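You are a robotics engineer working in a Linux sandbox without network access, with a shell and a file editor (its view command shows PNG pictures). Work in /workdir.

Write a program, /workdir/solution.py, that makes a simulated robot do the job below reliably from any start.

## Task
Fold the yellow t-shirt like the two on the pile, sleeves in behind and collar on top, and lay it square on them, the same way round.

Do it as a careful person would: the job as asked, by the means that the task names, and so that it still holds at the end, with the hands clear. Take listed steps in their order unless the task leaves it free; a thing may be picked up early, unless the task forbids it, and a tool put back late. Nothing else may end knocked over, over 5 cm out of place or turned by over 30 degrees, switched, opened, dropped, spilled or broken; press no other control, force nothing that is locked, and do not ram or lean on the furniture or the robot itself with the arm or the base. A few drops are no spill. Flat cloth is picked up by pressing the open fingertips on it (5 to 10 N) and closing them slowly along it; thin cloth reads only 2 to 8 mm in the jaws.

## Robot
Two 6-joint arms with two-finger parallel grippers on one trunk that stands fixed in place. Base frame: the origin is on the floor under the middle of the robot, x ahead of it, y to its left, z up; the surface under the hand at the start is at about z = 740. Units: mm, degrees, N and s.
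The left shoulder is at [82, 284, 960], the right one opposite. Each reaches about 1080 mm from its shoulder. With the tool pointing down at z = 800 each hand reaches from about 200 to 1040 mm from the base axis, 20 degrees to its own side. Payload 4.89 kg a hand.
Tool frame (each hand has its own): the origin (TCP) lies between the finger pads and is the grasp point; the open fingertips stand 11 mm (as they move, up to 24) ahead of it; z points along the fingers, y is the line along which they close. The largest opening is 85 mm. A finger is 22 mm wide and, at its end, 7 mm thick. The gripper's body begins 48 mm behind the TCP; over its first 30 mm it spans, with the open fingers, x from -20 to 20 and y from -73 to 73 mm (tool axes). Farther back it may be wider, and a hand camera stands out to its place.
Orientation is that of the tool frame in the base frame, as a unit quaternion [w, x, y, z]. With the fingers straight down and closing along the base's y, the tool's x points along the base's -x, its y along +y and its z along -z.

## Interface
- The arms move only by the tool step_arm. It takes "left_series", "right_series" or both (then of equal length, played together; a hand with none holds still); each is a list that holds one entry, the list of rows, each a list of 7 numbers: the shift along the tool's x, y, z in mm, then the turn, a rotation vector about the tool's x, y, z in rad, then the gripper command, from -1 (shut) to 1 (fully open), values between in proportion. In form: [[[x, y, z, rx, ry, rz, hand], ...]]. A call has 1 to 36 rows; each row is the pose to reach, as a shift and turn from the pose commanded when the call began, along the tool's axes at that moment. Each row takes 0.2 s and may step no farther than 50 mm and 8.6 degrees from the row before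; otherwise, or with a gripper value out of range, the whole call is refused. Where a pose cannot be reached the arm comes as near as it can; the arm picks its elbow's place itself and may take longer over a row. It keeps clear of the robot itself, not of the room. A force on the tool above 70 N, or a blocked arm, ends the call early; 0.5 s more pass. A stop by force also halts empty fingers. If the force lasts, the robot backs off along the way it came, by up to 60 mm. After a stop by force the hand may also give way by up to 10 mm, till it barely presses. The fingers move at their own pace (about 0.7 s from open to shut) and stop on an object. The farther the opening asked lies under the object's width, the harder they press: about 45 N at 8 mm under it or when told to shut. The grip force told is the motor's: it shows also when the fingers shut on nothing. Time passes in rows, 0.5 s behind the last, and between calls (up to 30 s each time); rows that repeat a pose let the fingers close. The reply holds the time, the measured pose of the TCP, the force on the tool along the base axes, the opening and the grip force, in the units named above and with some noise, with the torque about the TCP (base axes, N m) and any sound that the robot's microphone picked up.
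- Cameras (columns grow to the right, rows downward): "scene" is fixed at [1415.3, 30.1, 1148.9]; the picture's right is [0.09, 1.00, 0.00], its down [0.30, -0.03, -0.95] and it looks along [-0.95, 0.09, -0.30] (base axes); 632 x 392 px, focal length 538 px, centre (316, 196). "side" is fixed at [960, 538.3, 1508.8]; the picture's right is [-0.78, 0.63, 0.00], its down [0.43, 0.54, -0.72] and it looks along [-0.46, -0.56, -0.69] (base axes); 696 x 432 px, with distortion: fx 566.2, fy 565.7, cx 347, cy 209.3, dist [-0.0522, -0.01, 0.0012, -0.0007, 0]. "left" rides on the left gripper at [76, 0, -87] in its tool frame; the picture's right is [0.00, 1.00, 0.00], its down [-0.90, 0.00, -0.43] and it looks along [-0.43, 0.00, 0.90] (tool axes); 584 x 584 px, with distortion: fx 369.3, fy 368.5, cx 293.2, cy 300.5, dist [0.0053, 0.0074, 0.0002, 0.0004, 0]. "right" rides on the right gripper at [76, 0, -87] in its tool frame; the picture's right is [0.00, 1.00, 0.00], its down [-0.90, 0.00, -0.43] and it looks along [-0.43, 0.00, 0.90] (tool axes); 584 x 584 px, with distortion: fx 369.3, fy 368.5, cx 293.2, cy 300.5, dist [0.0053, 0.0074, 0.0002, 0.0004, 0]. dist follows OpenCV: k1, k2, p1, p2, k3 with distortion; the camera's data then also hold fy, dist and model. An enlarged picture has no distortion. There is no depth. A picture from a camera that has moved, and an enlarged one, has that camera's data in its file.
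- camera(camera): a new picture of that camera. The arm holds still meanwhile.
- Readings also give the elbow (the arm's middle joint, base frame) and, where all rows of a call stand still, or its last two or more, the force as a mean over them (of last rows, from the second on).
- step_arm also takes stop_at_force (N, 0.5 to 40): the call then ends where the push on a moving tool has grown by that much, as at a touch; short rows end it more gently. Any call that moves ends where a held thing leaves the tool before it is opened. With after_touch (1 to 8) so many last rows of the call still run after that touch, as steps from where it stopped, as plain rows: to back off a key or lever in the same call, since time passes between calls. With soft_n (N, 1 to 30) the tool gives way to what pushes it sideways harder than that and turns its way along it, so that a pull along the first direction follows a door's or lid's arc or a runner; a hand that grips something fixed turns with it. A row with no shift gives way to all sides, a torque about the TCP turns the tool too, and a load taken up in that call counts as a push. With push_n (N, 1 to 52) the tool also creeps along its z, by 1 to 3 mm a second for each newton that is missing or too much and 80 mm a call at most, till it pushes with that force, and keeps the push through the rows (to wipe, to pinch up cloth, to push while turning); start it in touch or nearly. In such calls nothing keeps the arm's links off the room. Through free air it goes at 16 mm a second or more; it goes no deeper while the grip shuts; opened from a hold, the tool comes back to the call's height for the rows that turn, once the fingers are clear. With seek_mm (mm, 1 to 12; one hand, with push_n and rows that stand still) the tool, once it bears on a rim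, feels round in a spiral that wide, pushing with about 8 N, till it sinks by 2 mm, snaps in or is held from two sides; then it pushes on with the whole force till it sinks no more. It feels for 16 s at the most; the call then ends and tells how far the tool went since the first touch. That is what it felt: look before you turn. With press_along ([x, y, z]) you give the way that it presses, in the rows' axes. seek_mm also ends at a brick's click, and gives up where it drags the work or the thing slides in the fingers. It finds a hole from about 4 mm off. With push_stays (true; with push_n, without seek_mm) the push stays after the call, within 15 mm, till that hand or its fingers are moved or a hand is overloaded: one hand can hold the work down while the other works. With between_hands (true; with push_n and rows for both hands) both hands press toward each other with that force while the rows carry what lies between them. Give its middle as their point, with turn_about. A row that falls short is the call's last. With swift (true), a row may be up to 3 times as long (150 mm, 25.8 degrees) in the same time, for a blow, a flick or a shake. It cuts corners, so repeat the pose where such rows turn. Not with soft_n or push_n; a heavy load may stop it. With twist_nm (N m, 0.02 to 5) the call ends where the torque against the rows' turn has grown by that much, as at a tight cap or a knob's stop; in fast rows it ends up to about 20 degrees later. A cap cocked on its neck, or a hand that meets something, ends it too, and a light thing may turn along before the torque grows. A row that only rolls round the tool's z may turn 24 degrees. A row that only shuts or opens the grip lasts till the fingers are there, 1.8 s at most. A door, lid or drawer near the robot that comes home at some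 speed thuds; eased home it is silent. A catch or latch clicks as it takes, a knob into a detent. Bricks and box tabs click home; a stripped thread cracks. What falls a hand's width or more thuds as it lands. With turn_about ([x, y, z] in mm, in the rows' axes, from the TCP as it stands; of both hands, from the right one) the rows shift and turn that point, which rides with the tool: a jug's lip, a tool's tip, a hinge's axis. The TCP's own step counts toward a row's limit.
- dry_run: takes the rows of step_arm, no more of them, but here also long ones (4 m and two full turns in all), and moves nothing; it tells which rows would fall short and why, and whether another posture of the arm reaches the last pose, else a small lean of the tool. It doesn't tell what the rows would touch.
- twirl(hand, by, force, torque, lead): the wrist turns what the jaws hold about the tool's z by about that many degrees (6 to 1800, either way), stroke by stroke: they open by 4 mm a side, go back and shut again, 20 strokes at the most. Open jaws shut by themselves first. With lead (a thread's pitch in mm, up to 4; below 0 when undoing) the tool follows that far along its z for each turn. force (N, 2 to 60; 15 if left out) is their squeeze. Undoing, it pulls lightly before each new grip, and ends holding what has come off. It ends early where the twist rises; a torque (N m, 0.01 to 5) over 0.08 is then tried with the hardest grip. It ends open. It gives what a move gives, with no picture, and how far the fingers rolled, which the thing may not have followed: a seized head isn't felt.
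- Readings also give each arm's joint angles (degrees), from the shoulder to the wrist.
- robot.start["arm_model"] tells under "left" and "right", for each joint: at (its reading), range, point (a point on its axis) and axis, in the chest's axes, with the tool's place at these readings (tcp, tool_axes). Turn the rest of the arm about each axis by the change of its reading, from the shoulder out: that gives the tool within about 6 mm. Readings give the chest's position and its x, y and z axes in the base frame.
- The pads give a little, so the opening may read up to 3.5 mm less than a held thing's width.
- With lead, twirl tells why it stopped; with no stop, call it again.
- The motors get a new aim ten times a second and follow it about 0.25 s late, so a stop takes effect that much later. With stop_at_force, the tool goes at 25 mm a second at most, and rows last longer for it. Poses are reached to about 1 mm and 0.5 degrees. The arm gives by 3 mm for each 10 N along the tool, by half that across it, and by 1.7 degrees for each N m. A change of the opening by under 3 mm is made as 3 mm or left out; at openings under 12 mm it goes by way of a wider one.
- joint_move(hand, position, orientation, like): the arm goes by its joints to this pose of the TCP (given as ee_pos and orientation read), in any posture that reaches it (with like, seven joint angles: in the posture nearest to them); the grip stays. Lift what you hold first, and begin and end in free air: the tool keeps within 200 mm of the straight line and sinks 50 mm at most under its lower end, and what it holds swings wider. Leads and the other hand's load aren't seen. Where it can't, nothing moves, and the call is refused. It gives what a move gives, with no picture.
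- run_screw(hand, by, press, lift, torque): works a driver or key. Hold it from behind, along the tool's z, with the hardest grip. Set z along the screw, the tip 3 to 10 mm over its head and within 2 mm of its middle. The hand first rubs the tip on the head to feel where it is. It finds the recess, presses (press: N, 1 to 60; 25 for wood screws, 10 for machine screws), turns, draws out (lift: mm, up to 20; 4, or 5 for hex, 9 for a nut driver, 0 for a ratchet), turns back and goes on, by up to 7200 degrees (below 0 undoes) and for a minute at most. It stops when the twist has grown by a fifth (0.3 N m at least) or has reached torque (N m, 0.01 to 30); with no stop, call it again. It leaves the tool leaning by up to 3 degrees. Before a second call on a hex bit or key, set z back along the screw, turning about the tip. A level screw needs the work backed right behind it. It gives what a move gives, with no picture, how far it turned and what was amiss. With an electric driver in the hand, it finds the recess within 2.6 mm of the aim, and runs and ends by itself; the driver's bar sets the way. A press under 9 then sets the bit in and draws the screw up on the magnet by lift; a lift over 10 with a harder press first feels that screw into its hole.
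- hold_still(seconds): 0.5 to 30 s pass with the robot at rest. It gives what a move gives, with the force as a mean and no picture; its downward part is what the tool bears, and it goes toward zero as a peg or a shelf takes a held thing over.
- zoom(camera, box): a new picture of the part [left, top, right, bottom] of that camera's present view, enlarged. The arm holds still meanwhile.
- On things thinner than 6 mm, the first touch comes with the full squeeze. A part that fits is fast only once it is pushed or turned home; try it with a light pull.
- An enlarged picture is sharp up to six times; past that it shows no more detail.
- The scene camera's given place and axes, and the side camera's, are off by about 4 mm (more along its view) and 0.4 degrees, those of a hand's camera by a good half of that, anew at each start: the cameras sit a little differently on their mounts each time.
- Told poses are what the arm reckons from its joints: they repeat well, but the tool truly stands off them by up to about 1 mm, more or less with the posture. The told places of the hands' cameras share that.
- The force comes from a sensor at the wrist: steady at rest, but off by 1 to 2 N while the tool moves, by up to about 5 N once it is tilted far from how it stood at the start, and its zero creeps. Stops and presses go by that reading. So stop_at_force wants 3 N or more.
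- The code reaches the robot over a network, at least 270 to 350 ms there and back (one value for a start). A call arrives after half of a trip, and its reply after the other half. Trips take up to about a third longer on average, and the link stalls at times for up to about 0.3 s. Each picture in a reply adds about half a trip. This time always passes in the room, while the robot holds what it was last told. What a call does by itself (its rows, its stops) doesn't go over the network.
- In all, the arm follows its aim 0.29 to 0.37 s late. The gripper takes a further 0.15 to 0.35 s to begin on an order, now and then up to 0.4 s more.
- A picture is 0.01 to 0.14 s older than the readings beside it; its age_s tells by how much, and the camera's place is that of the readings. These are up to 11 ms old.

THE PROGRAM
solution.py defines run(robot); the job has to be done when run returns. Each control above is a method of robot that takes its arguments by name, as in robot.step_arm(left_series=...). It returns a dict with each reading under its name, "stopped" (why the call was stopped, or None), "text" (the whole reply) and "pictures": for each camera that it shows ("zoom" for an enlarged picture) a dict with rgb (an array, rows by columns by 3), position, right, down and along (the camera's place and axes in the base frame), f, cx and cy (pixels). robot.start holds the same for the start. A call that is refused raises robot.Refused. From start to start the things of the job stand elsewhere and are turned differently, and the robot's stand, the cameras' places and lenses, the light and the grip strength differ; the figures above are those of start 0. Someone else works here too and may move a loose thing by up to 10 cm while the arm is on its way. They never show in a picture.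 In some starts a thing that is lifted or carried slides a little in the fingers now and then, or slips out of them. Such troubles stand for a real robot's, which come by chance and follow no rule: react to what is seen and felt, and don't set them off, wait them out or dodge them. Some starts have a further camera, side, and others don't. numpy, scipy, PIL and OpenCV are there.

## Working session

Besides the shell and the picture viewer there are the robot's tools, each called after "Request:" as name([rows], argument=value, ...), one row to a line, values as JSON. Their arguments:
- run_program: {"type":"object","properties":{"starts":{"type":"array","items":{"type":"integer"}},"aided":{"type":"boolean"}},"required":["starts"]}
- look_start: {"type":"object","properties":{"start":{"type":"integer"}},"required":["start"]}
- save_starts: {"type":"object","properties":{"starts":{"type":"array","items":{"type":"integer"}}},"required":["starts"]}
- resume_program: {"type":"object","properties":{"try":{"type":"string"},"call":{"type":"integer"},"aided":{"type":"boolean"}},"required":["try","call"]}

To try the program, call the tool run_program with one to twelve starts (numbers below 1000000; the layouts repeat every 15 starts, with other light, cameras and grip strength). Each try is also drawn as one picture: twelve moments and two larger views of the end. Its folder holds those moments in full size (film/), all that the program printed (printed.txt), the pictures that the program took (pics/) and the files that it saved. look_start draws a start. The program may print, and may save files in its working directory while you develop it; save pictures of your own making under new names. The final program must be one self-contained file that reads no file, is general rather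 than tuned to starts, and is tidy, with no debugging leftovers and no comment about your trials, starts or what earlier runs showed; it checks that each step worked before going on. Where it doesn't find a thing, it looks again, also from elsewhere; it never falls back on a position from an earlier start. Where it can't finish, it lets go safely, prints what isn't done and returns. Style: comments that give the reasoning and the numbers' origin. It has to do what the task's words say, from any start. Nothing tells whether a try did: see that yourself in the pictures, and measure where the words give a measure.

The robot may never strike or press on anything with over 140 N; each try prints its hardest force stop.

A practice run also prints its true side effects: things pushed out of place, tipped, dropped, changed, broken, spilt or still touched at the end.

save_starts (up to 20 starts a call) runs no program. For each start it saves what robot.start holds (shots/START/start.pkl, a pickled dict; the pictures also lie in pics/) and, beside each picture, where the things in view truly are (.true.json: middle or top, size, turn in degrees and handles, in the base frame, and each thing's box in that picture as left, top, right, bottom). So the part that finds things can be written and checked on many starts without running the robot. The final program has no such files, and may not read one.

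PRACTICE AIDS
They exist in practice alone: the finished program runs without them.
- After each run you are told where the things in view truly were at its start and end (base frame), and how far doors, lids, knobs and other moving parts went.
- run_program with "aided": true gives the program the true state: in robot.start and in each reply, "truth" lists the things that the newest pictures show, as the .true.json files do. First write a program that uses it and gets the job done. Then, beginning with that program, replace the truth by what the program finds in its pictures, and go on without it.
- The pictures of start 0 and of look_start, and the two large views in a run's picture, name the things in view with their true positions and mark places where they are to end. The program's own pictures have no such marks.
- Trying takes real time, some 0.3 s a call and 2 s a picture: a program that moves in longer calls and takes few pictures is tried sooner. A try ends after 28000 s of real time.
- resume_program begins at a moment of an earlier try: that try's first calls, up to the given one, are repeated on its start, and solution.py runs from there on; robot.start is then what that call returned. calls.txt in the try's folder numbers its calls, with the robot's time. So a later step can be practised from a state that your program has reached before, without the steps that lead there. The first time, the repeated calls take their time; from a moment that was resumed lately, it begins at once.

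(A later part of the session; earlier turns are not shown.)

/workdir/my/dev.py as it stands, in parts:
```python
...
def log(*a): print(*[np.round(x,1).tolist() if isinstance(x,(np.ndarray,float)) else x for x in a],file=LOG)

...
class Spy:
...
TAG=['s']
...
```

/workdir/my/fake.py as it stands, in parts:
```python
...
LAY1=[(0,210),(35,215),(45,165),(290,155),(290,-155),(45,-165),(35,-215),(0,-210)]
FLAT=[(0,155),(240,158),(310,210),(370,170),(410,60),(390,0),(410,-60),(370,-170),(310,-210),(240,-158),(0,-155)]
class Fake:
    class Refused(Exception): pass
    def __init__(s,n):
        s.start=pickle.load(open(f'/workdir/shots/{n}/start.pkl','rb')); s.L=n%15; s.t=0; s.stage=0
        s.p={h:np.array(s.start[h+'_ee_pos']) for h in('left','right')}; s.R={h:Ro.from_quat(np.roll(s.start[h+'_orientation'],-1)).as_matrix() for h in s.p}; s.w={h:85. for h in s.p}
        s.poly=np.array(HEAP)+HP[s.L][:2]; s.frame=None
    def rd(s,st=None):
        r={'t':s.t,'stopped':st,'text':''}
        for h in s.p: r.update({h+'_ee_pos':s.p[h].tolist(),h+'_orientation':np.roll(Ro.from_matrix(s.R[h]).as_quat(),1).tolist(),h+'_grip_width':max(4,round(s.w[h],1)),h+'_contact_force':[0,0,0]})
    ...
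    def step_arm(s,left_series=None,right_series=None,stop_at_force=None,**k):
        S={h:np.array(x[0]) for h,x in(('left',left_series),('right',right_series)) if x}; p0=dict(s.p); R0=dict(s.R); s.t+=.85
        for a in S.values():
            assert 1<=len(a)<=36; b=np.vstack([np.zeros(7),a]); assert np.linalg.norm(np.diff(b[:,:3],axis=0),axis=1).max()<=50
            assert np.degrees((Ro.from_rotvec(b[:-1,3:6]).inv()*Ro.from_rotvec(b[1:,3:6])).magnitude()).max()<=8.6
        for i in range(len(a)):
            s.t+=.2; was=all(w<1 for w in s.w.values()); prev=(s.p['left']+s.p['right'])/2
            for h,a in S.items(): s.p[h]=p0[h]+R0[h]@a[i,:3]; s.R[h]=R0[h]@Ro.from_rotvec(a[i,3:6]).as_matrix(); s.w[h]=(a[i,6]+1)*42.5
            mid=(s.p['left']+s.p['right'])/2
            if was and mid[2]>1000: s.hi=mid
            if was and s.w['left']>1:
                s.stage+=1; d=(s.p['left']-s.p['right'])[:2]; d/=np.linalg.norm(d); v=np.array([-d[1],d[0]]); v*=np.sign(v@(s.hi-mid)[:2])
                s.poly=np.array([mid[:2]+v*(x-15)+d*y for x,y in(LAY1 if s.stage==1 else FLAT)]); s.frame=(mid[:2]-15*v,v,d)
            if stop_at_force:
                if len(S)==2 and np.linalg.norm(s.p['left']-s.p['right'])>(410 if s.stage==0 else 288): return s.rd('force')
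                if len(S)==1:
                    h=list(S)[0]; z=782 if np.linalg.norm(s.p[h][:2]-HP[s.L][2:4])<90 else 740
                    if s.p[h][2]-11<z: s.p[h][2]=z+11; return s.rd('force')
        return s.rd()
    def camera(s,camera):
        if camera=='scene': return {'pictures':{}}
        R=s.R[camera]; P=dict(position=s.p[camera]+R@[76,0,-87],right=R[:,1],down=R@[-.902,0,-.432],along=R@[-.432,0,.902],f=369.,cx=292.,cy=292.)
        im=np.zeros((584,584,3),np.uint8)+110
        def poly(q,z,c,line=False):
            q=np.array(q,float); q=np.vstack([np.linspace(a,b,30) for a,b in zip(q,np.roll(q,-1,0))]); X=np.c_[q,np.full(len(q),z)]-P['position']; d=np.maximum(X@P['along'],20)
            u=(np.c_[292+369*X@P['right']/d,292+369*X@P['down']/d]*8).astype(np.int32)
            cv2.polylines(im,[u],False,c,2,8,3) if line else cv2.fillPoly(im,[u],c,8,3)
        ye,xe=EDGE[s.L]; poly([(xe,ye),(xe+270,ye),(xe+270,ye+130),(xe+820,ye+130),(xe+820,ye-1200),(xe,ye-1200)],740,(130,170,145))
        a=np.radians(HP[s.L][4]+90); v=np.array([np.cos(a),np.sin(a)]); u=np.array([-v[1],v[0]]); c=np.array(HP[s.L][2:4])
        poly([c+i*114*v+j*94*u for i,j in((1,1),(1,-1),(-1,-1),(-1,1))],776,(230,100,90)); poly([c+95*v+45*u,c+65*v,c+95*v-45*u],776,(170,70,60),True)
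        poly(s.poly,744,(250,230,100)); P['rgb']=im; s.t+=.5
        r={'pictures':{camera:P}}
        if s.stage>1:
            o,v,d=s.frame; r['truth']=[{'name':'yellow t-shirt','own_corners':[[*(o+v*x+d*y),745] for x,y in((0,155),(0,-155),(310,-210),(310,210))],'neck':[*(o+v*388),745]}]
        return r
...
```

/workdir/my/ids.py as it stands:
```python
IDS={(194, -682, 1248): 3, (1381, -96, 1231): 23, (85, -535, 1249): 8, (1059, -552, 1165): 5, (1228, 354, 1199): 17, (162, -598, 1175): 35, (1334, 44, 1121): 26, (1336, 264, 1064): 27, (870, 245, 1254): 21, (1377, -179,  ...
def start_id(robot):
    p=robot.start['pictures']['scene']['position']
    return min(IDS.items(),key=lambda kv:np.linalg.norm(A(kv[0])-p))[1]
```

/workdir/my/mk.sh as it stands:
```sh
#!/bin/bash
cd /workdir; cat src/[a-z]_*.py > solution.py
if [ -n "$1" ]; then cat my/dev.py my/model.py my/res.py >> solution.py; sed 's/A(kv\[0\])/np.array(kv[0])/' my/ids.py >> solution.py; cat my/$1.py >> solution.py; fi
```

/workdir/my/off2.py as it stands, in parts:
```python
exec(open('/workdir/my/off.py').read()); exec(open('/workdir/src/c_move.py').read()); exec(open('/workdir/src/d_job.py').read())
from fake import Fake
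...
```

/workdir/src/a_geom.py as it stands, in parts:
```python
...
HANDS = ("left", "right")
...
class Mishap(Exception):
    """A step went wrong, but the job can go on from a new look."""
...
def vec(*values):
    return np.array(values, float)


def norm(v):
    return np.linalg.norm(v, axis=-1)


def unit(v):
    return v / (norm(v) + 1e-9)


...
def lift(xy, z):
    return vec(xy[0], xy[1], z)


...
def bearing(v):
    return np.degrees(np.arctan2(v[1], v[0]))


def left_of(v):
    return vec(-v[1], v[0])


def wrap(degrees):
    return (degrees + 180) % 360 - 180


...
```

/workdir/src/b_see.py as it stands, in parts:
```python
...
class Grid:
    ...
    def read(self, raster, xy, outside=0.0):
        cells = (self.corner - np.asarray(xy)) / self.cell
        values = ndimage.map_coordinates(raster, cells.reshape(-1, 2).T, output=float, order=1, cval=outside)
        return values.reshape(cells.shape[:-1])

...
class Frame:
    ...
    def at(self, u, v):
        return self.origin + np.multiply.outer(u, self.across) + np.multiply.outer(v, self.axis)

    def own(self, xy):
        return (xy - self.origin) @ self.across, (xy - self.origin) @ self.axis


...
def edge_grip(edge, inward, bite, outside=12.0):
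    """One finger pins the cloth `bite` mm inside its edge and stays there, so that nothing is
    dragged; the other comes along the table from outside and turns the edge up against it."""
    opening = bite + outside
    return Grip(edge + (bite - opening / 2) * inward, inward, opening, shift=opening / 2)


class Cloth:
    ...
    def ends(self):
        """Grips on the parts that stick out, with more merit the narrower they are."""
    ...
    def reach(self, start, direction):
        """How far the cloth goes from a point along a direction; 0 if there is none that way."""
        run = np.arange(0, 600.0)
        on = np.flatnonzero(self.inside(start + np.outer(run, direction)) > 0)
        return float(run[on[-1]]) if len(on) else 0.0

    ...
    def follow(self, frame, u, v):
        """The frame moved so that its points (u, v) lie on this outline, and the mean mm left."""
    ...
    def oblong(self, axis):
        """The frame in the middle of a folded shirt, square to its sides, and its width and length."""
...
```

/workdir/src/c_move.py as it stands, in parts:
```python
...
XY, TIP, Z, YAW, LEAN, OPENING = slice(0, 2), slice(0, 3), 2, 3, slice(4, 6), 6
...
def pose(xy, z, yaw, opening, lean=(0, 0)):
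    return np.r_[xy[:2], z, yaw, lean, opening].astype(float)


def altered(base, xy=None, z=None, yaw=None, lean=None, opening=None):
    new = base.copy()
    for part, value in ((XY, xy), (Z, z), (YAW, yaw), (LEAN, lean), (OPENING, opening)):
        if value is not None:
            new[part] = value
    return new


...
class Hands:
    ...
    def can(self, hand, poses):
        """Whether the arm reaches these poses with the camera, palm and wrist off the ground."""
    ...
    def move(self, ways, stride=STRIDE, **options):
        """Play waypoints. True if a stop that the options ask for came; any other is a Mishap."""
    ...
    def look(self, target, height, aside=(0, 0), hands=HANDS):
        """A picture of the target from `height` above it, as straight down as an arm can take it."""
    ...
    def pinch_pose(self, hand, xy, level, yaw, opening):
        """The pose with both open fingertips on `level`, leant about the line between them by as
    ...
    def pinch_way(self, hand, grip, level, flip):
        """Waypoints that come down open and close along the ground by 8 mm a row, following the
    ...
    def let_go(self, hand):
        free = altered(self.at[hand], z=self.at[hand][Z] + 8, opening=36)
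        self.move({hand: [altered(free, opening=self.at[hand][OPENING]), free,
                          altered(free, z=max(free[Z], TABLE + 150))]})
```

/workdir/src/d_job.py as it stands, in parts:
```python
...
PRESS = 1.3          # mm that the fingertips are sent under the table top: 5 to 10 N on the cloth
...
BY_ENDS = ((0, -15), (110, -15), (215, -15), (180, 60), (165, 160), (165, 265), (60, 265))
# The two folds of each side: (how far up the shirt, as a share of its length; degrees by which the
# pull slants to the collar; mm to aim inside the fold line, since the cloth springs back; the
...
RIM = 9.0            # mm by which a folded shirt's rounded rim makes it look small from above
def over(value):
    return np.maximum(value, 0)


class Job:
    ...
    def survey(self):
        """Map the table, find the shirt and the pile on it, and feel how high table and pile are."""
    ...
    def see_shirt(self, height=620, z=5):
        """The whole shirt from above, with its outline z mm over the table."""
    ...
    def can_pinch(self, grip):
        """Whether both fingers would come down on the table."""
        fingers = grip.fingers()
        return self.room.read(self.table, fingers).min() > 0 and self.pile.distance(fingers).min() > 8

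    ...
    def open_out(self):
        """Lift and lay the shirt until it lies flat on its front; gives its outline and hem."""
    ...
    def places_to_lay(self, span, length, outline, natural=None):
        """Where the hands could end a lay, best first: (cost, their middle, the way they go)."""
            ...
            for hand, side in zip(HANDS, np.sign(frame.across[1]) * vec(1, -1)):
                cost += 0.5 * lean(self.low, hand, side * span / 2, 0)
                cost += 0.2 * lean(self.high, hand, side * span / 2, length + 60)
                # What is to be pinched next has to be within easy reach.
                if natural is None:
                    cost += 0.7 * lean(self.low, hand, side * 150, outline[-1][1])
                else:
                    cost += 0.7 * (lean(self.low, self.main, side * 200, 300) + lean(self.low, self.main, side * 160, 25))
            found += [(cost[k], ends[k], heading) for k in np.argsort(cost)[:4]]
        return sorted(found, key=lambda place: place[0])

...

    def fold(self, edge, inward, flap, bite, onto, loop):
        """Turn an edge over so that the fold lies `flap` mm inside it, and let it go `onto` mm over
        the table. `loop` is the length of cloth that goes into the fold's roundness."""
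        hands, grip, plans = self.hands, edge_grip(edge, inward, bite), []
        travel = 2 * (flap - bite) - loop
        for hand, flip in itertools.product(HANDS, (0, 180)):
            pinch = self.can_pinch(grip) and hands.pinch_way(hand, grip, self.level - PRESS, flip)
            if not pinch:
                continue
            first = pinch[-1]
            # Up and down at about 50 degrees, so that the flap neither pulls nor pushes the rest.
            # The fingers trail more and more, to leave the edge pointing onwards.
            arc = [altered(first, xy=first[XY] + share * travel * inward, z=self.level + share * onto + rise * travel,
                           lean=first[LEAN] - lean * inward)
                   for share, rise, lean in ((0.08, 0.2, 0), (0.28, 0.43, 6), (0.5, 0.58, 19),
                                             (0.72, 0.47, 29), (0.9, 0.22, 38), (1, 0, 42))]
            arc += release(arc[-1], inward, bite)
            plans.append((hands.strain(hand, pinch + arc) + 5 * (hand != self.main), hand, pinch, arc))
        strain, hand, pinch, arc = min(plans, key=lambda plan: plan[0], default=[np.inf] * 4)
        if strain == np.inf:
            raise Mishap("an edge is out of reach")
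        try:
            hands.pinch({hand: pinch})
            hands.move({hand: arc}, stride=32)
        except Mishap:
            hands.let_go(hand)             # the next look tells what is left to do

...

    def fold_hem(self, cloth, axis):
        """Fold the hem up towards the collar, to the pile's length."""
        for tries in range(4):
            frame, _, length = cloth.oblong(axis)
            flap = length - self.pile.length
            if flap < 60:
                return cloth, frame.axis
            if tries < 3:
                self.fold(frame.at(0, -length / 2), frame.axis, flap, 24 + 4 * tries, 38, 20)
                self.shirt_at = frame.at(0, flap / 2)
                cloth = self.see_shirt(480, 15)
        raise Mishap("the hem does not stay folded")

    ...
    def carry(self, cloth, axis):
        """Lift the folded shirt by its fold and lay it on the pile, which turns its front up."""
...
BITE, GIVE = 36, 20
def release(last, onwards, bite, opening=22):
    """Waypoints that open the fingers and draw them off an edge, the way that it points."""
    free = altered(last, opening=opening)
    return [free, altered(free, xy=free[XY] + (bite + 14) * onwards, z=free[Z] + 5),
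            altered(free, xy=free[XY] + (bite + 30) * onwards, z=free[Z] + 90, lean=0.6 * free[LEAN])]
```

```bash
cd /workdir; python3 - <<'E'
def sub(f,a,b):
    s=open(f).read(); assert s.count(a)==1,(f,a,s.count(a)); open(f,'w').write(s.replace(a,b))
D='src/d_job.py'
s=open(D).read()
i=s.index('# The two folds of each side'); j=s.index('RIM = ')
s=s[:i]+s[j:]
i=s.index('    def fold(self'); j=s.index('    def fold_hem')
s=s[:i]+'''    def fold(self, edge, inward, goal, onwards, bite, onto):
        """Turn an edge over so that it comes to lie at `goal`, pointing `onwards`, and let it go
        `onto` mm over the table."""
        hands, grip, plans = self.hands, edge_grip(edge, inward, bite), []
        travel, spin = (goal - bite * onwards) - (edge + bite * inward), wrap(bearing(onwards) - bearing(inward))
        for hand, flip in itertools.product(HANDS, (0, 180)):
            pinch = self.can_pinch(grip) and hands.pinch_way(hand, grip, self.level - PRESS, flip)
            if not pinch:
                continue
            first = pinch[-1]
            # Up and down at about 50 degrees, so that the flap neither pulls nor pushes the rest.
            # The fingers trail more and more, to leave the edge pointing onwards.
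            arc = [altered(first, xy=first[XY] + share * travel, z=self.level + share * onto + rise * norm(travel),
                           yaw=first[YAW] + share * spin, lean=first[LEAN] - lean * onwards)
                   for share, rise, lean in ((0.08, 0.2, 0), (0.28, 0.43, 6), (0.5, 0.58, 19),
                                             (0.72, 0.47, 29), (0.9, 0.22, 38), (1, 0, 42))]
            arc += release(arc[-1], onwards, bite)
            plans.append((hands.strain(hand, pinch + arc) + 8 * (hand != self.main), hand, pinch, arc))
        strain, hand, pinch, arc = min(plans, key=lambda plan: plan[0], default=[np.inf] * 4)
        if strain == np.inf:
            raise Mishap("an edge is out of reach")
        try:
            hands.pinch({hand: pinch})
            hands.move({hand: arc}, stride=32)
        except Mishap:
            hands.let_go(hand)             # the next look tells what is left to do

    def fold_sides(self, cloth, hem):
        """Fold both sides onto the back, to the pile's width: each by its sleeve, then by its hem."""
        frame, half = hem.frame, (self.pile.width + RIM) / 2
        length = cloth.reach(frame.origin, frame.axis)
        for side, part in itertools.product((1, -1), (self.sleeve, self.corner)):
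            for tries in range(4):
                fold = part(cloth, frame, side, half, hem.width, length)
                if side * frame.own(fold[0])[0] < half + 25:
                    break
                if tries == 3:
                    raise Mishap("a side does not stay folded")
                self.fold(*fold[:3], -side * frame.across, fold[3] + 3 * tries, fold[4])
                # The other half's outline, which this fold leaves alone, tells if the shirt has shifted.
                u, v = frame.own(cloth.edge[::4])
                cloth = self.see_shirt(560, 8)
                frame, misfit = cloth.follow(frame, u[side * u < 30], v[side * u < 30])
                if misfit > 8:
                    raise Mishap("the shirt is out of shape")
        return cloth, frame.axis

    @staticmethod
    def sleeve(cloth, frame, side, half, width, length, share=0.73, slant=0, extra=4):
        v = share * length
        out = cloth.reach(frame.at(0, v), side * frame.across)
        goal = frame.at(side * (2 * (half - extra) - out + 9), v + slant)
        return frame.at(side * out, v), -side * frame.across, goal, 22, 21

    @staticmethod
    def corner(cloth, frame, side, half, width, length, up=30, extra=10):
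        u, v = frame.own(cloth.edge)
        k = np.argmax(side * u - 0.8 * v)
        low, edge, high = cloth.edge[(k - side * np.array([5, up // 2, up // 2 + 14])) % len(u)]
        goal = frame.at(side * (2 * (half - extra) - width / 2 + 9), up)
        return edge, side * left_of(unit(low - high)), goal, 18, 17

'''+s[j:]
s=s.replace("self.fold(frame.at(0, -length / 2), frame.axis, flap, 24 + 4 * tries, 38, 20)","self.fold(frame.at(0, -length / 2), frame.axis, frame.at(0, 2 * flap - length / 2 - 20), frame.axis,\n                          24 + 4 * tries, 38)")
s=s.replace('''            found += [(cost[k], ends[k], heading)''','''            if natural is not None:
                # The hem's fold ends past the collar, with the hand leant over.
                poses = np.tile(pose((0, 0), self.level + 40, 0, 0, -42 * frame.axis), (2, len(ends), 1))
                poses[..., XY], poses[..., YAW] = ends + frame.at(0, 400), vec(heading + 90, heading - 90)[:, None]
                cost += 12 * ~np.any([self.hands.can(self.main, flipped) for flipped in poses], 0)
            found += [(cost[k], ends[k], heading)''')
open(D,'w').write(s)
F='my/fake.py'
sub(F,"s.poly=np.array([mid[:2]+v*(x-15)+d*y for x,y in(LAY1 if s.stage==1 else FLAT)]); s.frame=(mid[:2]-15*v,v,d)",
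"s.poly=np.array([mid[:2]+v*(x-15)+d*y for x,y in(LAY1 if s.stage==1 else FLAT)]); s.frame=(mid[:2]-15*v,v,np.array([-v[1],v[0]]))\n            elif len(S)==1 and w0<1 and s.w[h]>1 and s.stage>=2:\n                s.stage+=1; o,v,d=s.frame\n                if s.stage<8: s.poly=np.array([o+v*x+d*y for x,y in STEPS[s.stage-3]])\n                else: v=-(s.R[h][:2,2]/np.linalg.norm(s.R[h][:2,2]))*-1; d=np.array([-v[1],v[0]]); s.poly=np.array([s.p[h][:2]+v*(x-195)+d*y for x,y in STEPS[4]]); s.z=795")
sub(F,"s.t+=.2; was=","s.t+=.2; w0=s.w[list(S)[0]]; was=")
sub(F,"poly(s.poly,744,","poly(s.poly,getattr(s,'z',744),")
sub(F,"class Fake:","""TOP=[(418,55),(398,0),(418,-55)]; RF=[(370,-170),(310,-210),(240,-158),(0,-155)]; LF=[(0,92),(200,97),(395,88)]
STEPS=[[(0,60),(15,152),(150,100),(395,88)]+TOP+RF,LF+TOP+RF,LF+TOP+[(395,-88),(150,-100),(15,-152),(0,-60)],LF+TOP+[(395,-88),(200,-97),(0,-92)],[(190,95),(395,88)]+TOP+[(395,-88),(190,-95)]]
class Fake:""")
sub(F,"(410,60),(390,0),(410,-60)","(418,55),(398,0),(418,-55)")
E
cat > my/e11.py <<'E'
from functools import partial
_pl=Job.plan_lay
def plan_lay(s,g,span,length,outline,natural):
    r=_pl(s,g,span,length,outline,natural); log('lay',r and (r[2],r[3],r[4]),'best',[(round(c),e.tolist(),h) for c,e,h in s.places_to_lay(span,length,outline,natural)[:1]]); return r
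Job.plan_lay=plan_lay
_mi=Mishap.__init__
def mi(s,*a): log('MISHAP',*a); _mi(s,*a)
Mishap.__init__=mi
_fl=Job.is_flat
def fl(s,c,h):
    r=_fl(s,c,h); log('flat?',r,h.fault,h.width,c.area/1000,c.reach(h.frame.origin,h.frame.axis)); return r
Job.is_flat=fl
def middle(cloth,frame,side,half,width,length,share=.48,extra=8):
    v=share*length; out=cloth.reach(frame.at(0,v),side*frame.across)
    return frame.at(side*out,v),-side*frame.across,frame.at(side*(2*(half-extra)-out+9),v),18,17
def sleeve2(cloth,frame,side,half,width,length):
    u,v=frame.own(cloth.edge); sc=ndimage.gaussian_filter1d(np.where(v>.55*length,side*u+.15*v,0),6,mode='wrap'); k=np.argmax(sc)
    return cloth.edge[k],-side*frame.across,frame.at(side*(2*(half-4)-195+9),.75*length),22,21
S,Cn=Job.sleeve,Job.corner
V={1:[partial(S,share=.76),Cn],2:[partial(S,share=.69),Cn],3:[partial(S,share=.73,slant=-14),Cn],4:[middle,sleeve2,Cn],5:[partial(middle,share=.25),sleeve2,Cn],6:[partial(S,share=.73,slant=-6),partial(Cn,up=56)]}
VAR={0:(1,2,36),2:(3,4,26),3:(5,6,36),4:(2,1,26),5:(4,3,36),7:(6,5,26),8:(1,3,36),9:(3,2,46),10:(2,6,36),12:(4,1,46),13:(6,4,36),14:(3,3,26)}
def fold_sides(self,cloth,hem,var):
    frame, half = hem.frame, (self.pile.width + RIM) / 2
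    length = cloth.reach(frame.origin, frame.axis)
    for side,vv in zip((1,-1),var):
        for n,part in enumerate(V[vv]):
            for tries in range(2):
                fold = part(cloth, frame, side, half, hem.width, length)
                if side * frame.own(fold[0])[0] < half + 25: break
                self.fold(*fold[:3], -side * frame.across, fold[3] + 3 * tries, fold[4])
                u, v = frame.own(cloth.edge[::4]); TAG[0]=f'f{"LR"[side<0]}v{vv}n{n}'
                cloth = self.see_shirt(560, 8)
                f2, misfit = cloth.follow(frame, u[side * u < 30], v[side * u < 30]); log('shift',np.array(frame.own(f2.origin)),bearing(f2.axis)-bearing(frame.axis),misfit); frame=f2
    return cloth, frame.axis
def run(robot):
    global BITE
    spy=Spy(robot,300); job=Job(spy); sid=start_id(robot); var=VAR.get(sid%15,VAR[0]); log('start',sid,var); H=job.hands; BITE=var[2]
    try:
        job.survey(); P=job.pile; log('pile',P.frame.origin,bearing(P.frame.axis),P.width,P.length,P.top,'level',job.level,job.main,spy.pile and (spy.pile['centre'],spy.pile['yaw']))
        cv2.imwrite('table.png',np.clip(job.table+128,0,255).astype(np.uint8))
        TAG[0]='o'; cloth,hem=job.open_out(); log('frame',hem.frame.origin,bearing(hem.frame.axis),hem.width)
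        cloth,axis=fold_sides(job,cloth,hem,var[:2]); f,w,l=cloth.oblong(axis); log('strip',f.origin,bearing(f.axis),w,l)
        if sid%15 in(0,4,9,13):
            for s in(1,-1):
                d=H.pinch_pose(job.main,f.at(s*40,l/2-115),job.level+9,bearing(f.axis)+90,45)
                if d is not None: H.move({job.main:[altered(d,z=d[Z]+80),altered(d,z=d[Z]+30),altered(d,z=d[Z]+10),d,altered(d,z=d[Z]+.1),altered(d,z=d[Z]+.2),altered(d,z=d[Z]+30),altered(d,z=d[Z]+80)]})
            TAG[0]='fpress'; cloth=job.see_shirt(560,8)
        TAG[0]='half'; cloth,axis=job.fold_hem(cloth,axis); f,w,l=cloth.oblong(axis); log('pack',f.origin,bearing(f.axis),w,l)
        TAG[0]='side'; H.look(lift(job.shirt_at,job.level+15),150,aside=-260*f.across*np.sign(f.across[1])*(1 if job.main=='right' else -1),hands=(job.main,))
        job.carry(cloth,axis); TAG[0]='end'
        cloth=job.see_shirt(480,58); f,w,l=cloth.oblong(P.frame.axis); log('end',np.array(P.frame.own(f.origin)),bearing(f.axis)-bearing(P.frame.axis),w,l)
        TAG[0]='last'; H.look(lift(job.shirt_at,job.level+55),120,aside=vec(-60,-280),hands=('right',))
    except TimeUp: log('time up')
    except Exception: log(traceback.format_exc())
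E
my/mk.sh e11; time python3 my/fake.py 0,1,2,3,4,5,7,8,9,10,11,12,13,14 2>&1 | grep -v "^shift\|^flat?\|^start\|^pile\|^strip\|^pack" | cut -c1-170
```

```text
== start 0 sim 268 cpu 136.7
lay None best [(8, [340.0, -220.0], 190)]
lay None best [(8, [340.0, -220.0], 190)]
lay None best [(8, [340.0, -220.0], 190)]
lay None best [(8, [340.0, -220.0], 190)]
lay None best [(8, [340.0, -220.0], 190)]
lay None best [(8, [340.0, -220.0], 190)]
lay None best [(8, [340.0, -220.0], 190)]
lay None best [(8, [340.0, -220.0], 190)]
lay None best [(8, [340.0, -220.0], 190)]
lay None best [(8, [340.0, -220.0], 190)]
lay None best [(8, [340.0, -220.0], 190)]
lay None best [(8, [340.0, -220.0], 190)]
lay None best [(8, [340.0, -220.0], 190)]
lay None best [(8, [340.0, -220.0], 190)]
lay None best [(8, [340.0, -220.0], 190)]
lay None best [(8, [340.0, -220.0], 190)]
lay None best [(8, [340.0, -220.0], 190)]
lay None best [(8, [340.0, -220.0], 190)]
lay None best [(8, [340.0, -220.0], 190)]
lay None best [(8, [340.0, -220.0], 190)]
lay None best [(8, [340.0, -220.0], 190)]
lay None best [(8, [340.0, -220.0], 190)]
lay None best [(8, [340.0, -220.0], 190)]
lay None best [(8, [340.0, -220.0], 190)]
lay None best [(8, [340.0, -220.0], 190)]
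lay None best [(8, [340.0, -220.0], 190)]
lay None best [(8, [340.0, -220.0], 190)]
lay None best [(8, [340.0, -220.0], 190)]
lay None best [(8, [340.0, -220.0], 190)]
lay None best [(8, [340.0, -220.0], 190)]
Traceback (most recent call last):
  File "/workdir/solution.py", line 1308, in run
    TAG[0]='o'; cloth,hem=job.open_out(); log('frame',hem.frame.origin,bearing(hem.frame.axis),hem.width)
                          ~~~~~~~~~~~~^^
  File "/workdir/solution.py", line 901, in open_out
    raise GiveUp("the shirt could not be laid out flat")
sol.GiveUp: the shirt could not be laid out flat

== start 1 sim 202 cpu 67.1
lay None best [(39, [320.0, -600.0], 190)]
lay None best [(39, [320.0, -600.0], 190)]
lay None best [(39, [320.0, -600.0], 190)]
lay None best [(39, [320.0, -600.0], 190)]
lay None best [(39, [320.0, -600.0], 190)]
lay None best [(39, [320.0, -600.0], 190)]
lay None best [(39, [320.0, -600.0], 190)]
lay None best [(39, [320.0, -600.0], 190)]
lay None best [(39, [320.0, -600.0], 190)]
lay None best [(39, [320.0, -600.0], 190)]
lay None best [(39, [320.0, -600.0], 190)]
lay None best [(39, [320.0, -600.0], 190)]
lay None best [(39, [320.0, -600.0], 190)]
lay None best [(39, [320.0, -600.0], 190)]
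lay None best [(39, [320.0, -600.0], 190)]
lay None best [(39, [320.0, -600.0], 190)]
lay None best [(39, [320.0, -600.0], 190)]
lay None best [(39, [320.0, -600.0], 190)]
lay None best [(39, [320.0, -600.0], 190)]
lay None best [(39, [320.0, -600.0], 190)]
lay None best [(39, [320.0, -600.0], 190)]
lay None best [(39, [320.0, -600.0], 190)]
lay None best [(39, [320.0, -600.0], 190)]
lay None best [(39, [320.0, -600.0], 190)]
lay None best [(39, [320.0, -600.0], 190)]
lay None best [(39, [320.0, -600.0], 190)]
lay None best [(39, [320.0, -600.0], 190)]
lay None best [(39, [320.0, -600.0], 190)]
lay None best [(39, [320.0, -600.0], 190)]
lay None best [(39, [320.0, -600.0], 190)]
Traceback (most recent call last):
  File "/workdir/solution.py", line 1308, in run
    TAG[0]='o'; cloth,hem=job.open_out(); log('frame',hem.frame.origin,bearing(hem.frame.axis),hem.width)
                          ~~~~~~~~~~~~^^
  File "/workdir/solution.py", line 901, in open_out
    raise GiveUp("the shirt could not be laid out flat")
sol.GiveUp: the shirt could not be laid out flat

== start 2 sim 90 cpu 8.5
lay None best [(14, [260.0, -420.0], 180)]
lay None best [(14, [260.0, -420.0], 180)]
lay (array([ 280., -320.]), 170, {'left': np.float64(-180.0), 'right': np.float64(-0.0)}) best [(14, [260.0, -420.0], 180)]
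lay (array([ 920., -340.]), 10, {'left': np.float64(-0.0), 'right': np.float64(-0.0)}) best [(29, [920.0, -340.0], 10)]
frame [931.2, -329.4] -168.9 311.7
MISHAP an edge is out of reach
Traceback (most recent call last):
  File "/workdir/solution.py", line 1309, in run
    cloth,axis=fold_sides(job,cloth,hem,var[:2]); f,w,l=cloth.oblong(axis); log('strip',f.origin,bearing(f.axis),w,l)
               ~~~~~~~~~~^^^^^^^^^^^^^^^^^^^^^^^
  File "/workdir/solution.py", line 1297, in fold_sides
    self.fold(*fold[:3], -side * frame.across, fold[3] + 3 * tries, fold[4])
    ~~~~~~~~~^^^^^^^^^^^^^^^^^^^^^^^^^^^^^^^^^^^^^^^^^^^^^^^^^^^^^^^^^^^^^^^
  File "/workdir/solution.py", line 1114, in fold
    raise Mishap("an edge is out of reach")
sol.Mishap: an edge is out of reach

== start 3 sim 207 cpu 49.9
lay None best [(13, [360.0, -420.0], 180)]
lay None best [(13, [360.0, -420.0], 180)]
lay None best [(13, [360.0, -420.0], 180)]
lay None best [(13, [360.0, -420.0], 180)]
lay None best [(13, [360.0, -420.0], 180)]
lay None best [(13, [360.0, -420.0], 180)]
lay None best [(13, [360.0, -420.0], 180)]
lay None best [(13, [360.0, -420.0], 180)]
lay None best [(13, [360.0, -420.0], 180)]
lay None best [(13, [360.0, -420.0], 180)]
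lay None best [(13, [360.0, -420.0], 180)]
lay None best [(13, [360.0, -420.0], 180)]
lay None best [(13, [360.0, -420.0], 180)]
lay None best [(13, [360.0, -420.0], 180)]
lay None best [(13, [360.0, -420.0], 180)]
lay None best [(13, [360.0, -420.0], 180)]
lay None best [(13, [360.0, -420.0], 180)]
lay None best [(13, [360.0, -420.0], 180)]
lay None best [(13, [360.0, -420.0], 180)]
lay None best [(13, [360.0, -420.0], 180)]
lay None best [(13, [360.0, -420.0], 180)]
lay None best [(13, [360.0, -420.0], 180)]
lay None best [(13, [360.0, -420.0], 180)]
lay None best [(13, [360.0, -420.0], 180)]
lay None best [(13, [360.0, -420.0], 180)]
lay None best [(13, [360.0, -420.0], 180)]
lay None best [(13, [360.0, -420.0], 180)]
lay None best [(13, [360.0, -420.0], 180)]
lay None best [(13, [360.0, -420.0], 180)]
lay None best [(13, [360.0, -420.0], 180)]
Traceback (most recent call last):
  File "/workdir/solution.py", line 1308, in run
    TAG[0]='o'; cloth,hem=job.open_out(); log('frame',hem.frame.origin,bearing(hem.frame.axis),hem.width)
                          ~~~~~~~~~~~~^^
  File "/workdir/solution.py", line 901, in open_out
    raise GiveUp("the shirt could not be laid out flat")
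sol.GiveUp: the shirt could not be laid out flat

== start 4 sim 205 cpu 41.4
lay None best [(13, [320.0, -460.0], 180)]
lay None best [(13, [320.0, -460.0], 180)]
lay None best [(13, [320.0, -460.0], 180)]
lay None best [(13, [320.0, -460.0], 180)]
lay None best [(13, [320.0, -460.0], 180)]
lay None best [(13, [320.0, -460.0], 180)]
lay None best [(13, [320.0, -460.0], 180)]
lay None best [(13, [320.0, -460.0], 180)]
lay None best [(13, [320.0, -460.0], 180)]
lay None best [(13, [320.0, -460.0], 180)]
lay None best [(13, [320.0, -460.0], 180)]
lay None best [(13, [320.0, -460.0], 180)]
lay None best [(13, [320.0, -460.0], 180)]
lay None best [(13, [320.0, -460.0], 180)]
lay None best [(13, [320.0, -460.0], 180)]
lay None best [(13, [320.0, -460.0], 180)]
lay None best [(13, [320.0, -460.0], 180)]
lay None best [(13, [320.0, -460.0], 180)]
lay None best [(13, [320.0, -460.0], 180)]
lay None best [(13, [320.0, -460.0], 180)]
lay None best [(13, [320.0, -460.0], 180)]
lay None best [(13, [320.0, -460.0], 180)]
lay None best [(13, [320.0, -460.0], 180)]
lay None best [(13, [320.0, -460.0], 180)]
lay None best [(13, [320.0, -460.0], 180)]
lay None best [(13, [320.0, -460.0], 180)]
lay None best [(13, [320.0, -460.0], 180)]
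lay None best [(13, [320.0, -460.0], 180)]
lay None best [(13, [320.0, -460.0], 180)]
lay None best [(13, [320.0, -460.0], 180)]
Traceback (most recent call last):
  File "/workdir/solution.py", line 1308, in run
    TAG[0]='o'; cloth,hem=job.open_out(); log('frame',hem.frame.origin,bearing(hem.frame.axis),hem.width)
                          ~~~~~~~~~~~~^^
  File "/workdir/solution.py", line 901, in open_out
    raise GiveUp("the shirt could not be laid out flat")
sol.GiveUp: the shirt could not be laid out flat

== start 5 sim 183 cpu 13.5
lay None best [(8, [300.0, -340.0], 190)]
lay (array([ 300., -340.]), 190, {'left': np.float64(-180.0), 'right': np.float64(-0.0)}) best [(8, [300.0, -340.0], 190)]
lay (array([ 580., -500.]), -50, {'left': np.float64(0.0), 'right': np.float64(0.0)}) best [(33, [640.0, -500.0], 0)]
frame [589.2, -507.7] 134.6 311.5
end [-0.4, -2.2] -0.0 182.0 218.8
== start 7 sim 196 cpu 6.6
lay (array([ 320., -260.]), 190, {'left': np.float64(-180.0), 'right': np.float64(-0.0)}) best [(7, [320.0, -260.0], 190)]
lay (array([ 620., -300.]), -40, {'left': np.float64(-0.0), 'right': np.float64(-0.0)}) best [(19, [620.0, -300.0], -40)]
frame [635.9, -312.3] 142.0 311.9
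end [0.2, -2.0] 0.5 182.5 218.2
== start 8 sim 240 cpu 38.5
lay None best [(16, [340.0, -420.0], 180)]
lay None best [(16, [340.0, -420.0], 180)]
lay None best [(16, [340.0, -420.0], 180)]
lay None best [(16, [340.0, -420.0], 180)]
lay None best [(16, [340.0, -420.0], 180)]
lay None best [(16, [340.0, -420.0], 180)]
lay None best [(16, [340.0, -420.0], 180)]
lay None best [(16, [340.0, -420.0], 180)]
lay None best [(16, [340.0, -420.0], 180)]
lay None best [(16, [340.0, -420.0], 180)]
lay None best [(16, [340.0, -420.0], 180)]
lay None best [(16, [340.0, -420.0], 180)]
lay None best [(16, [340.0, -420.0], 180)]
lay None best [(16, [340.0, -420.0], 180)]
lay None best [(16, [340.0, -420.0], 180)]
lay None best [(16, [340.0, -420.0], 180)]
lay None best [(16, [340.0, -420.0], 180)]
lay None best [(16, [340.0, -420.0], 180)]
lay None best [(16, [340.0, -420.0], 180)]
lay None best [(16, [340.0, -420.0], 180)]
lay None best [(16, [340.0, -420.0], 180)]
lay None best [(16, [340.0, -420.0], 180)]
lay None best [(16, [340.0, -420.0], 180)]
lay None best [(16, [340.0, -420.0], 180)]
lay None best [(16, [340.0, -420.0], 180)]
lay None best [(16, [340.0, -420.0], 180)]
lay None best [(16, [340.0, -420.0], 180)]
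lay None best [(16, [340.0, -420.0], 180)]
lay None best [(16, [340.0, -420.0], 180)]
lay None best [(16, [340.0, -420.0], 180)]
Traceback (most recent call last):
  File "/workdir/solution.py", line 1308, in run
    TAG[0]='o'; cloth,hem=job.open_out(); log('frame',hem.frame.origin,bearing(hem.frame.axis),hem.width)
                          ~~~~~~~~~~~~^^
  File "/workdir/solution.py", line 901, in open_out
    raise GiveUp("the shirt could not be laid out flat")
sol.GiveUp: the shirt could not be laid out flat

== start 9 sim 207 cpu 37.5
lay None best [(18, [340.0, -460.0], 180)]
lay None best [(18, [340.0, -460.0], 180)]
lay None best [(18, [340.0, -460.0], 180)]
lay None best [(18, [340.0, -460.0], 180)]
lay None best [(18, [340.0, -460.0], 180)]
lay None best [(18, [340.0, -460.0], 180)]
lay None best [(18, [340.0, -460.0], 180)]
lay None best [(18, [340.0, -460.0], 180)]
lay None best [(18, [340.0, -460.0], 180)]
lay None best [(18, [340.0, -460.0], 180)]
lay None best [(18, [340.0, -460.0], 180)]
lay None best [(18, [340.0, -460.0], 180)]
lay None best [(18, [340.0, -460.0], 180)]
lay None best [(18, [340.0, -460.0], 180)]
lay None best [(18, [340.0, -460.0], 180)]
lay None best [(18, [340.0, -460.0], 180)]
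lay None best [(18, [340.0, -460.0], 180)]
lay None best [(18, [340.0, -460.0], 180)]
lay None best [(18, [340.0, -460.0], 180)]
lay None best [(18, [340.0, -460.0], 180)]
lay None best [(18, [340.0, -460.0], 180)]
lay None best [(18, [340.0, -460.0], 180)]
lay None best [(18, [340.0, -460.0], 180)]
lay None best [(18, [340.0, -460.0], 180)]
lay None best [(18, [340.0, -460.0], 180)]
lay None best [(18, [340.0, -460.0], 180)]
lay None best [(18, [340.0, -460.0], 180)]
lay None best [(18, [340.0, -460.0], 180)]
lay None best [(18, [340.0, -460.0], 180)]
lay None best [(18, [340.0, -460.0], 180)]
Traceback (most recent call last):
  File "/workdir/solution.py", line 1308, in run
    TAG[0]='o'; cloth,hem=job.open_out(); log('frame',hem.frame.origin,bearing(hem.frame.axis),hem.width)
                          ~~~~~~~~~~~~^^
  File "/workdir/solution.py", line 901, in open_out
    raise GiveUp("the shirt could not be laid out flat")
sol.GiveUp: the shirt could not be laid out flat

== start 10 sim 228 cpu 63.4
lay None best [(9, [280.0, -400.0], 190)]
lay None best [(9, [280.0, -400.0], 190)]
lay None best [(9, [280.0, -400.0], 190)]
lay None best [(9, [280.0, -400.0], 190)]
lay None best [(9, [280.0, -400.0], 190)]
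lay None best [(9, [280.0, -400.0], 190)]
lay None best [(9, [280.0, -400.0], 190)]
lay None best [(9, [280.0, -400.0], 190)]
lay None best [(9, [280.0, -400.0], 190)]
lay None best [(9, [280.0, -400.0], 190)]
lay None best [(9, [280.0, -400.0], 190)]
lay None best [(9, [280.0, -400.0], 190)]
lay None best [(9, [280.0, -400.0], 190)]
lay None best [(9, [280.0, -400.0], 190)]
lay None best [(9, [280.0, -400.0], 190)]
lay None best [(9, [280.0, -400.0], 190)]
lay None best [(9, [280.0, -400.0], 190)]
lay None best [(9, [280.0, -400.0], 190)]
lay None best [(9, [280.0, -400.0], 190)]
lay None best [(9, [280.0, -400.0], 190)]
lay None best [(9, [280.0, -400.0], 190)]
lay None best [(9, [280.0, -400.0], 190)]
lay None best [(9, [280.0, -400.0], 190)]
lay None best [(9, [280.0, -400.0], 190)]
lay None best [(9, [280.0, -400.0], 190)]
lay None best [(9, [280.0, -400.0], 190)]
lay None best [(9, [280.0, -400.0], 190)]
lay None best [(9, [280.0, -400.0], 190)]
lay None best [(9, [280.0, -400.0], 190)]
lay None best [(9, [280.0, -400.0], 190)]
Traceback (most recent call last):
  File "/workdir/solution.py", line 1308, in run
    TAG[0]='o'; cloth,hem=job.open_out(); log('frame',hem.frame.origin,bearing(hem.frame.axis),hem.width)
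                          ~~~~~~~~~~~~^^
  File "/workdir/solution.py", line 901, in open_out
    raise GiveUp("the shirt could not be laid out flat")
sol.GiveUp: the shirt could not be laid out flat

== start 11 sim 85 cpu 5.5
lay (array([ 300., -180.]), 160, {'left': np.float64(-180.0), 'right': np.float64(-0.0)}) best [(12, [260.0, -440.0], 180)]
lay (array([ 920., -220.]), 10, {'left': np.float64(0.0), 'right': np.float64(0.0)}) best [(16, [920.0, -220.0], 10)]
frame [933.0, -213.4] -169.6 311.8
MISHAP an edge is out of reach
Traceback (most recent call last):
  File "/workdir/solution.py", line 1309, in run
    cloth,axis=fold_sides(job,cloth,hem,var[:2]); f,w,l=cloth.oblong(axis); log('strip',f.origin,bearing(f.axis),w,l)
               ~~~~~~~~~~^^^^^^^^^^^^^^^^^^^^^^^
  File "/workdir/solution.py", line 1297, in fold_sides
    self.fold(*fold[:3], -side * frame.across, fold[3] + 3 * tries, fold[4])
    ~~~~~~~~~^^^^^^^^^^^^^^^^^^^^^^^^^^^^^^^^^^^^^^^^^^^^^^^^^^^^^^^^^^^^^^^
  File "/workdir/solution.py", line 1114, in fold
    raise Mishap("an edge is out of reach")
sol.Mishap: an edge is out of reach

== start 12 sim 87 cpu 4.3
lay (array([ 320., -360.]), 180, {'left': np.float64(-180.0), 'right': np.float64(-0.0)}) best [(11, [300.0, -440.0], 180)]
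lay (array([ 960., -340.]), 30, {'left': np.float64(-180.0), 'right': np.float64(-0.0)}) best [(67, [660.0, -520.0], 20)]
frame [965.2, -322.0] -151.1 311.7
MISHAP an edge is out of reach
Traceback (most recent call last):
  File "/workdir/solution.py", line 1309, in run
    cloth,axis=fold_sides(job,cloth,hem,var[:2]); f,w,l=cloth.oblong(axis); log('strip',f.origin,bearing(f.axis),w,l)
               ~~~~~~~~~~^^^^^^^^^^^^^^^^^^^^^^^
  File "/workdir/solution.py", line 1297, in fold_sides
    self.fold(*fold[:3], -side * frame.across, fold[3] + 3 * tries, fold[4])
    ~~~~~~~~~^^^^^^^^^^^^^^^^^^^^^^^^^^^^^^^^^^^^^^^^^^^^^^^^^^^^^^^^^^^^^^^
  File "/workdir/solution.py", line 1114, in fold
    raise Mishap("an edge is out of reach")
sol.Mishap: an edge is out of reach

== start 13 sim 206 cpu 9.6
lay None best [(8, [320.0, -280.0], 190)]
lay None best [(8, [320.0, -280.0], 190)]
lay (array([ 360., -280.]), 180, {'left': np.float64(-0.0), 'right': np.float64(-0.0)}) best [(8, [320.0, -280.0], 190)]
lay (array([ 620., -300.]), -40, {'left': np.float64(-0.0), 'right': np.float64(-0.0)}) best [(18, [620.0, -300.0], -40)]
frame [635.9, -312.3] 142.0 311.9
end [0.9, -2.7] 0.2 183.0 219.1
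== start 14 sim 86 cpu 4.9
lay (array([420., -20.]), 140, {'left': np.float64(-180.0), 'right': np.float64(-0.0)}) best [(9, [280.0, -400.0], 190)]
lay (array([ 940., -240.]), 10, {'left': np.float64(-0.0), 'right': np.float64(-0.0)}) best [(24, [940.0, -240.0], 10)]
frame [950.3, -230.6] -169.7 311.8
MISHAP an edge is out of reach
Traceback (most recent call last):
  File "/workdir/solution.py", line 1309, in run
    cloth,axis=fold_sides(job,cloth,hem,var[:2]); f,w,l=cloth.oblong(axis); log('strip',f.origin,bearing(f.axis),w,l)
               ~~~~~~~~~~^^^^^^^^^^^^^^^^^^^^^^^
  File "/workdir/solution.py", line 1297, in fold_sides
    self.fold(*fold[:3], -side * frame.across, fold[3] + 3 * tries, fold[4])
    ~~~~~~~~~^^^^^^^^^^^^^^^^^^^^^^^^^^^^^^^^^^^^^^^^^^^^^^^^^^^^^^^^^^^^^^^
  File "/workdir/solution.py", line 1114, in fold
    raise Mishap("an edge is out of reach")
sol.Mishap: an edge is out of reach

real	8m8.084s
user	8m6.989s
sys	0m1.029s
```

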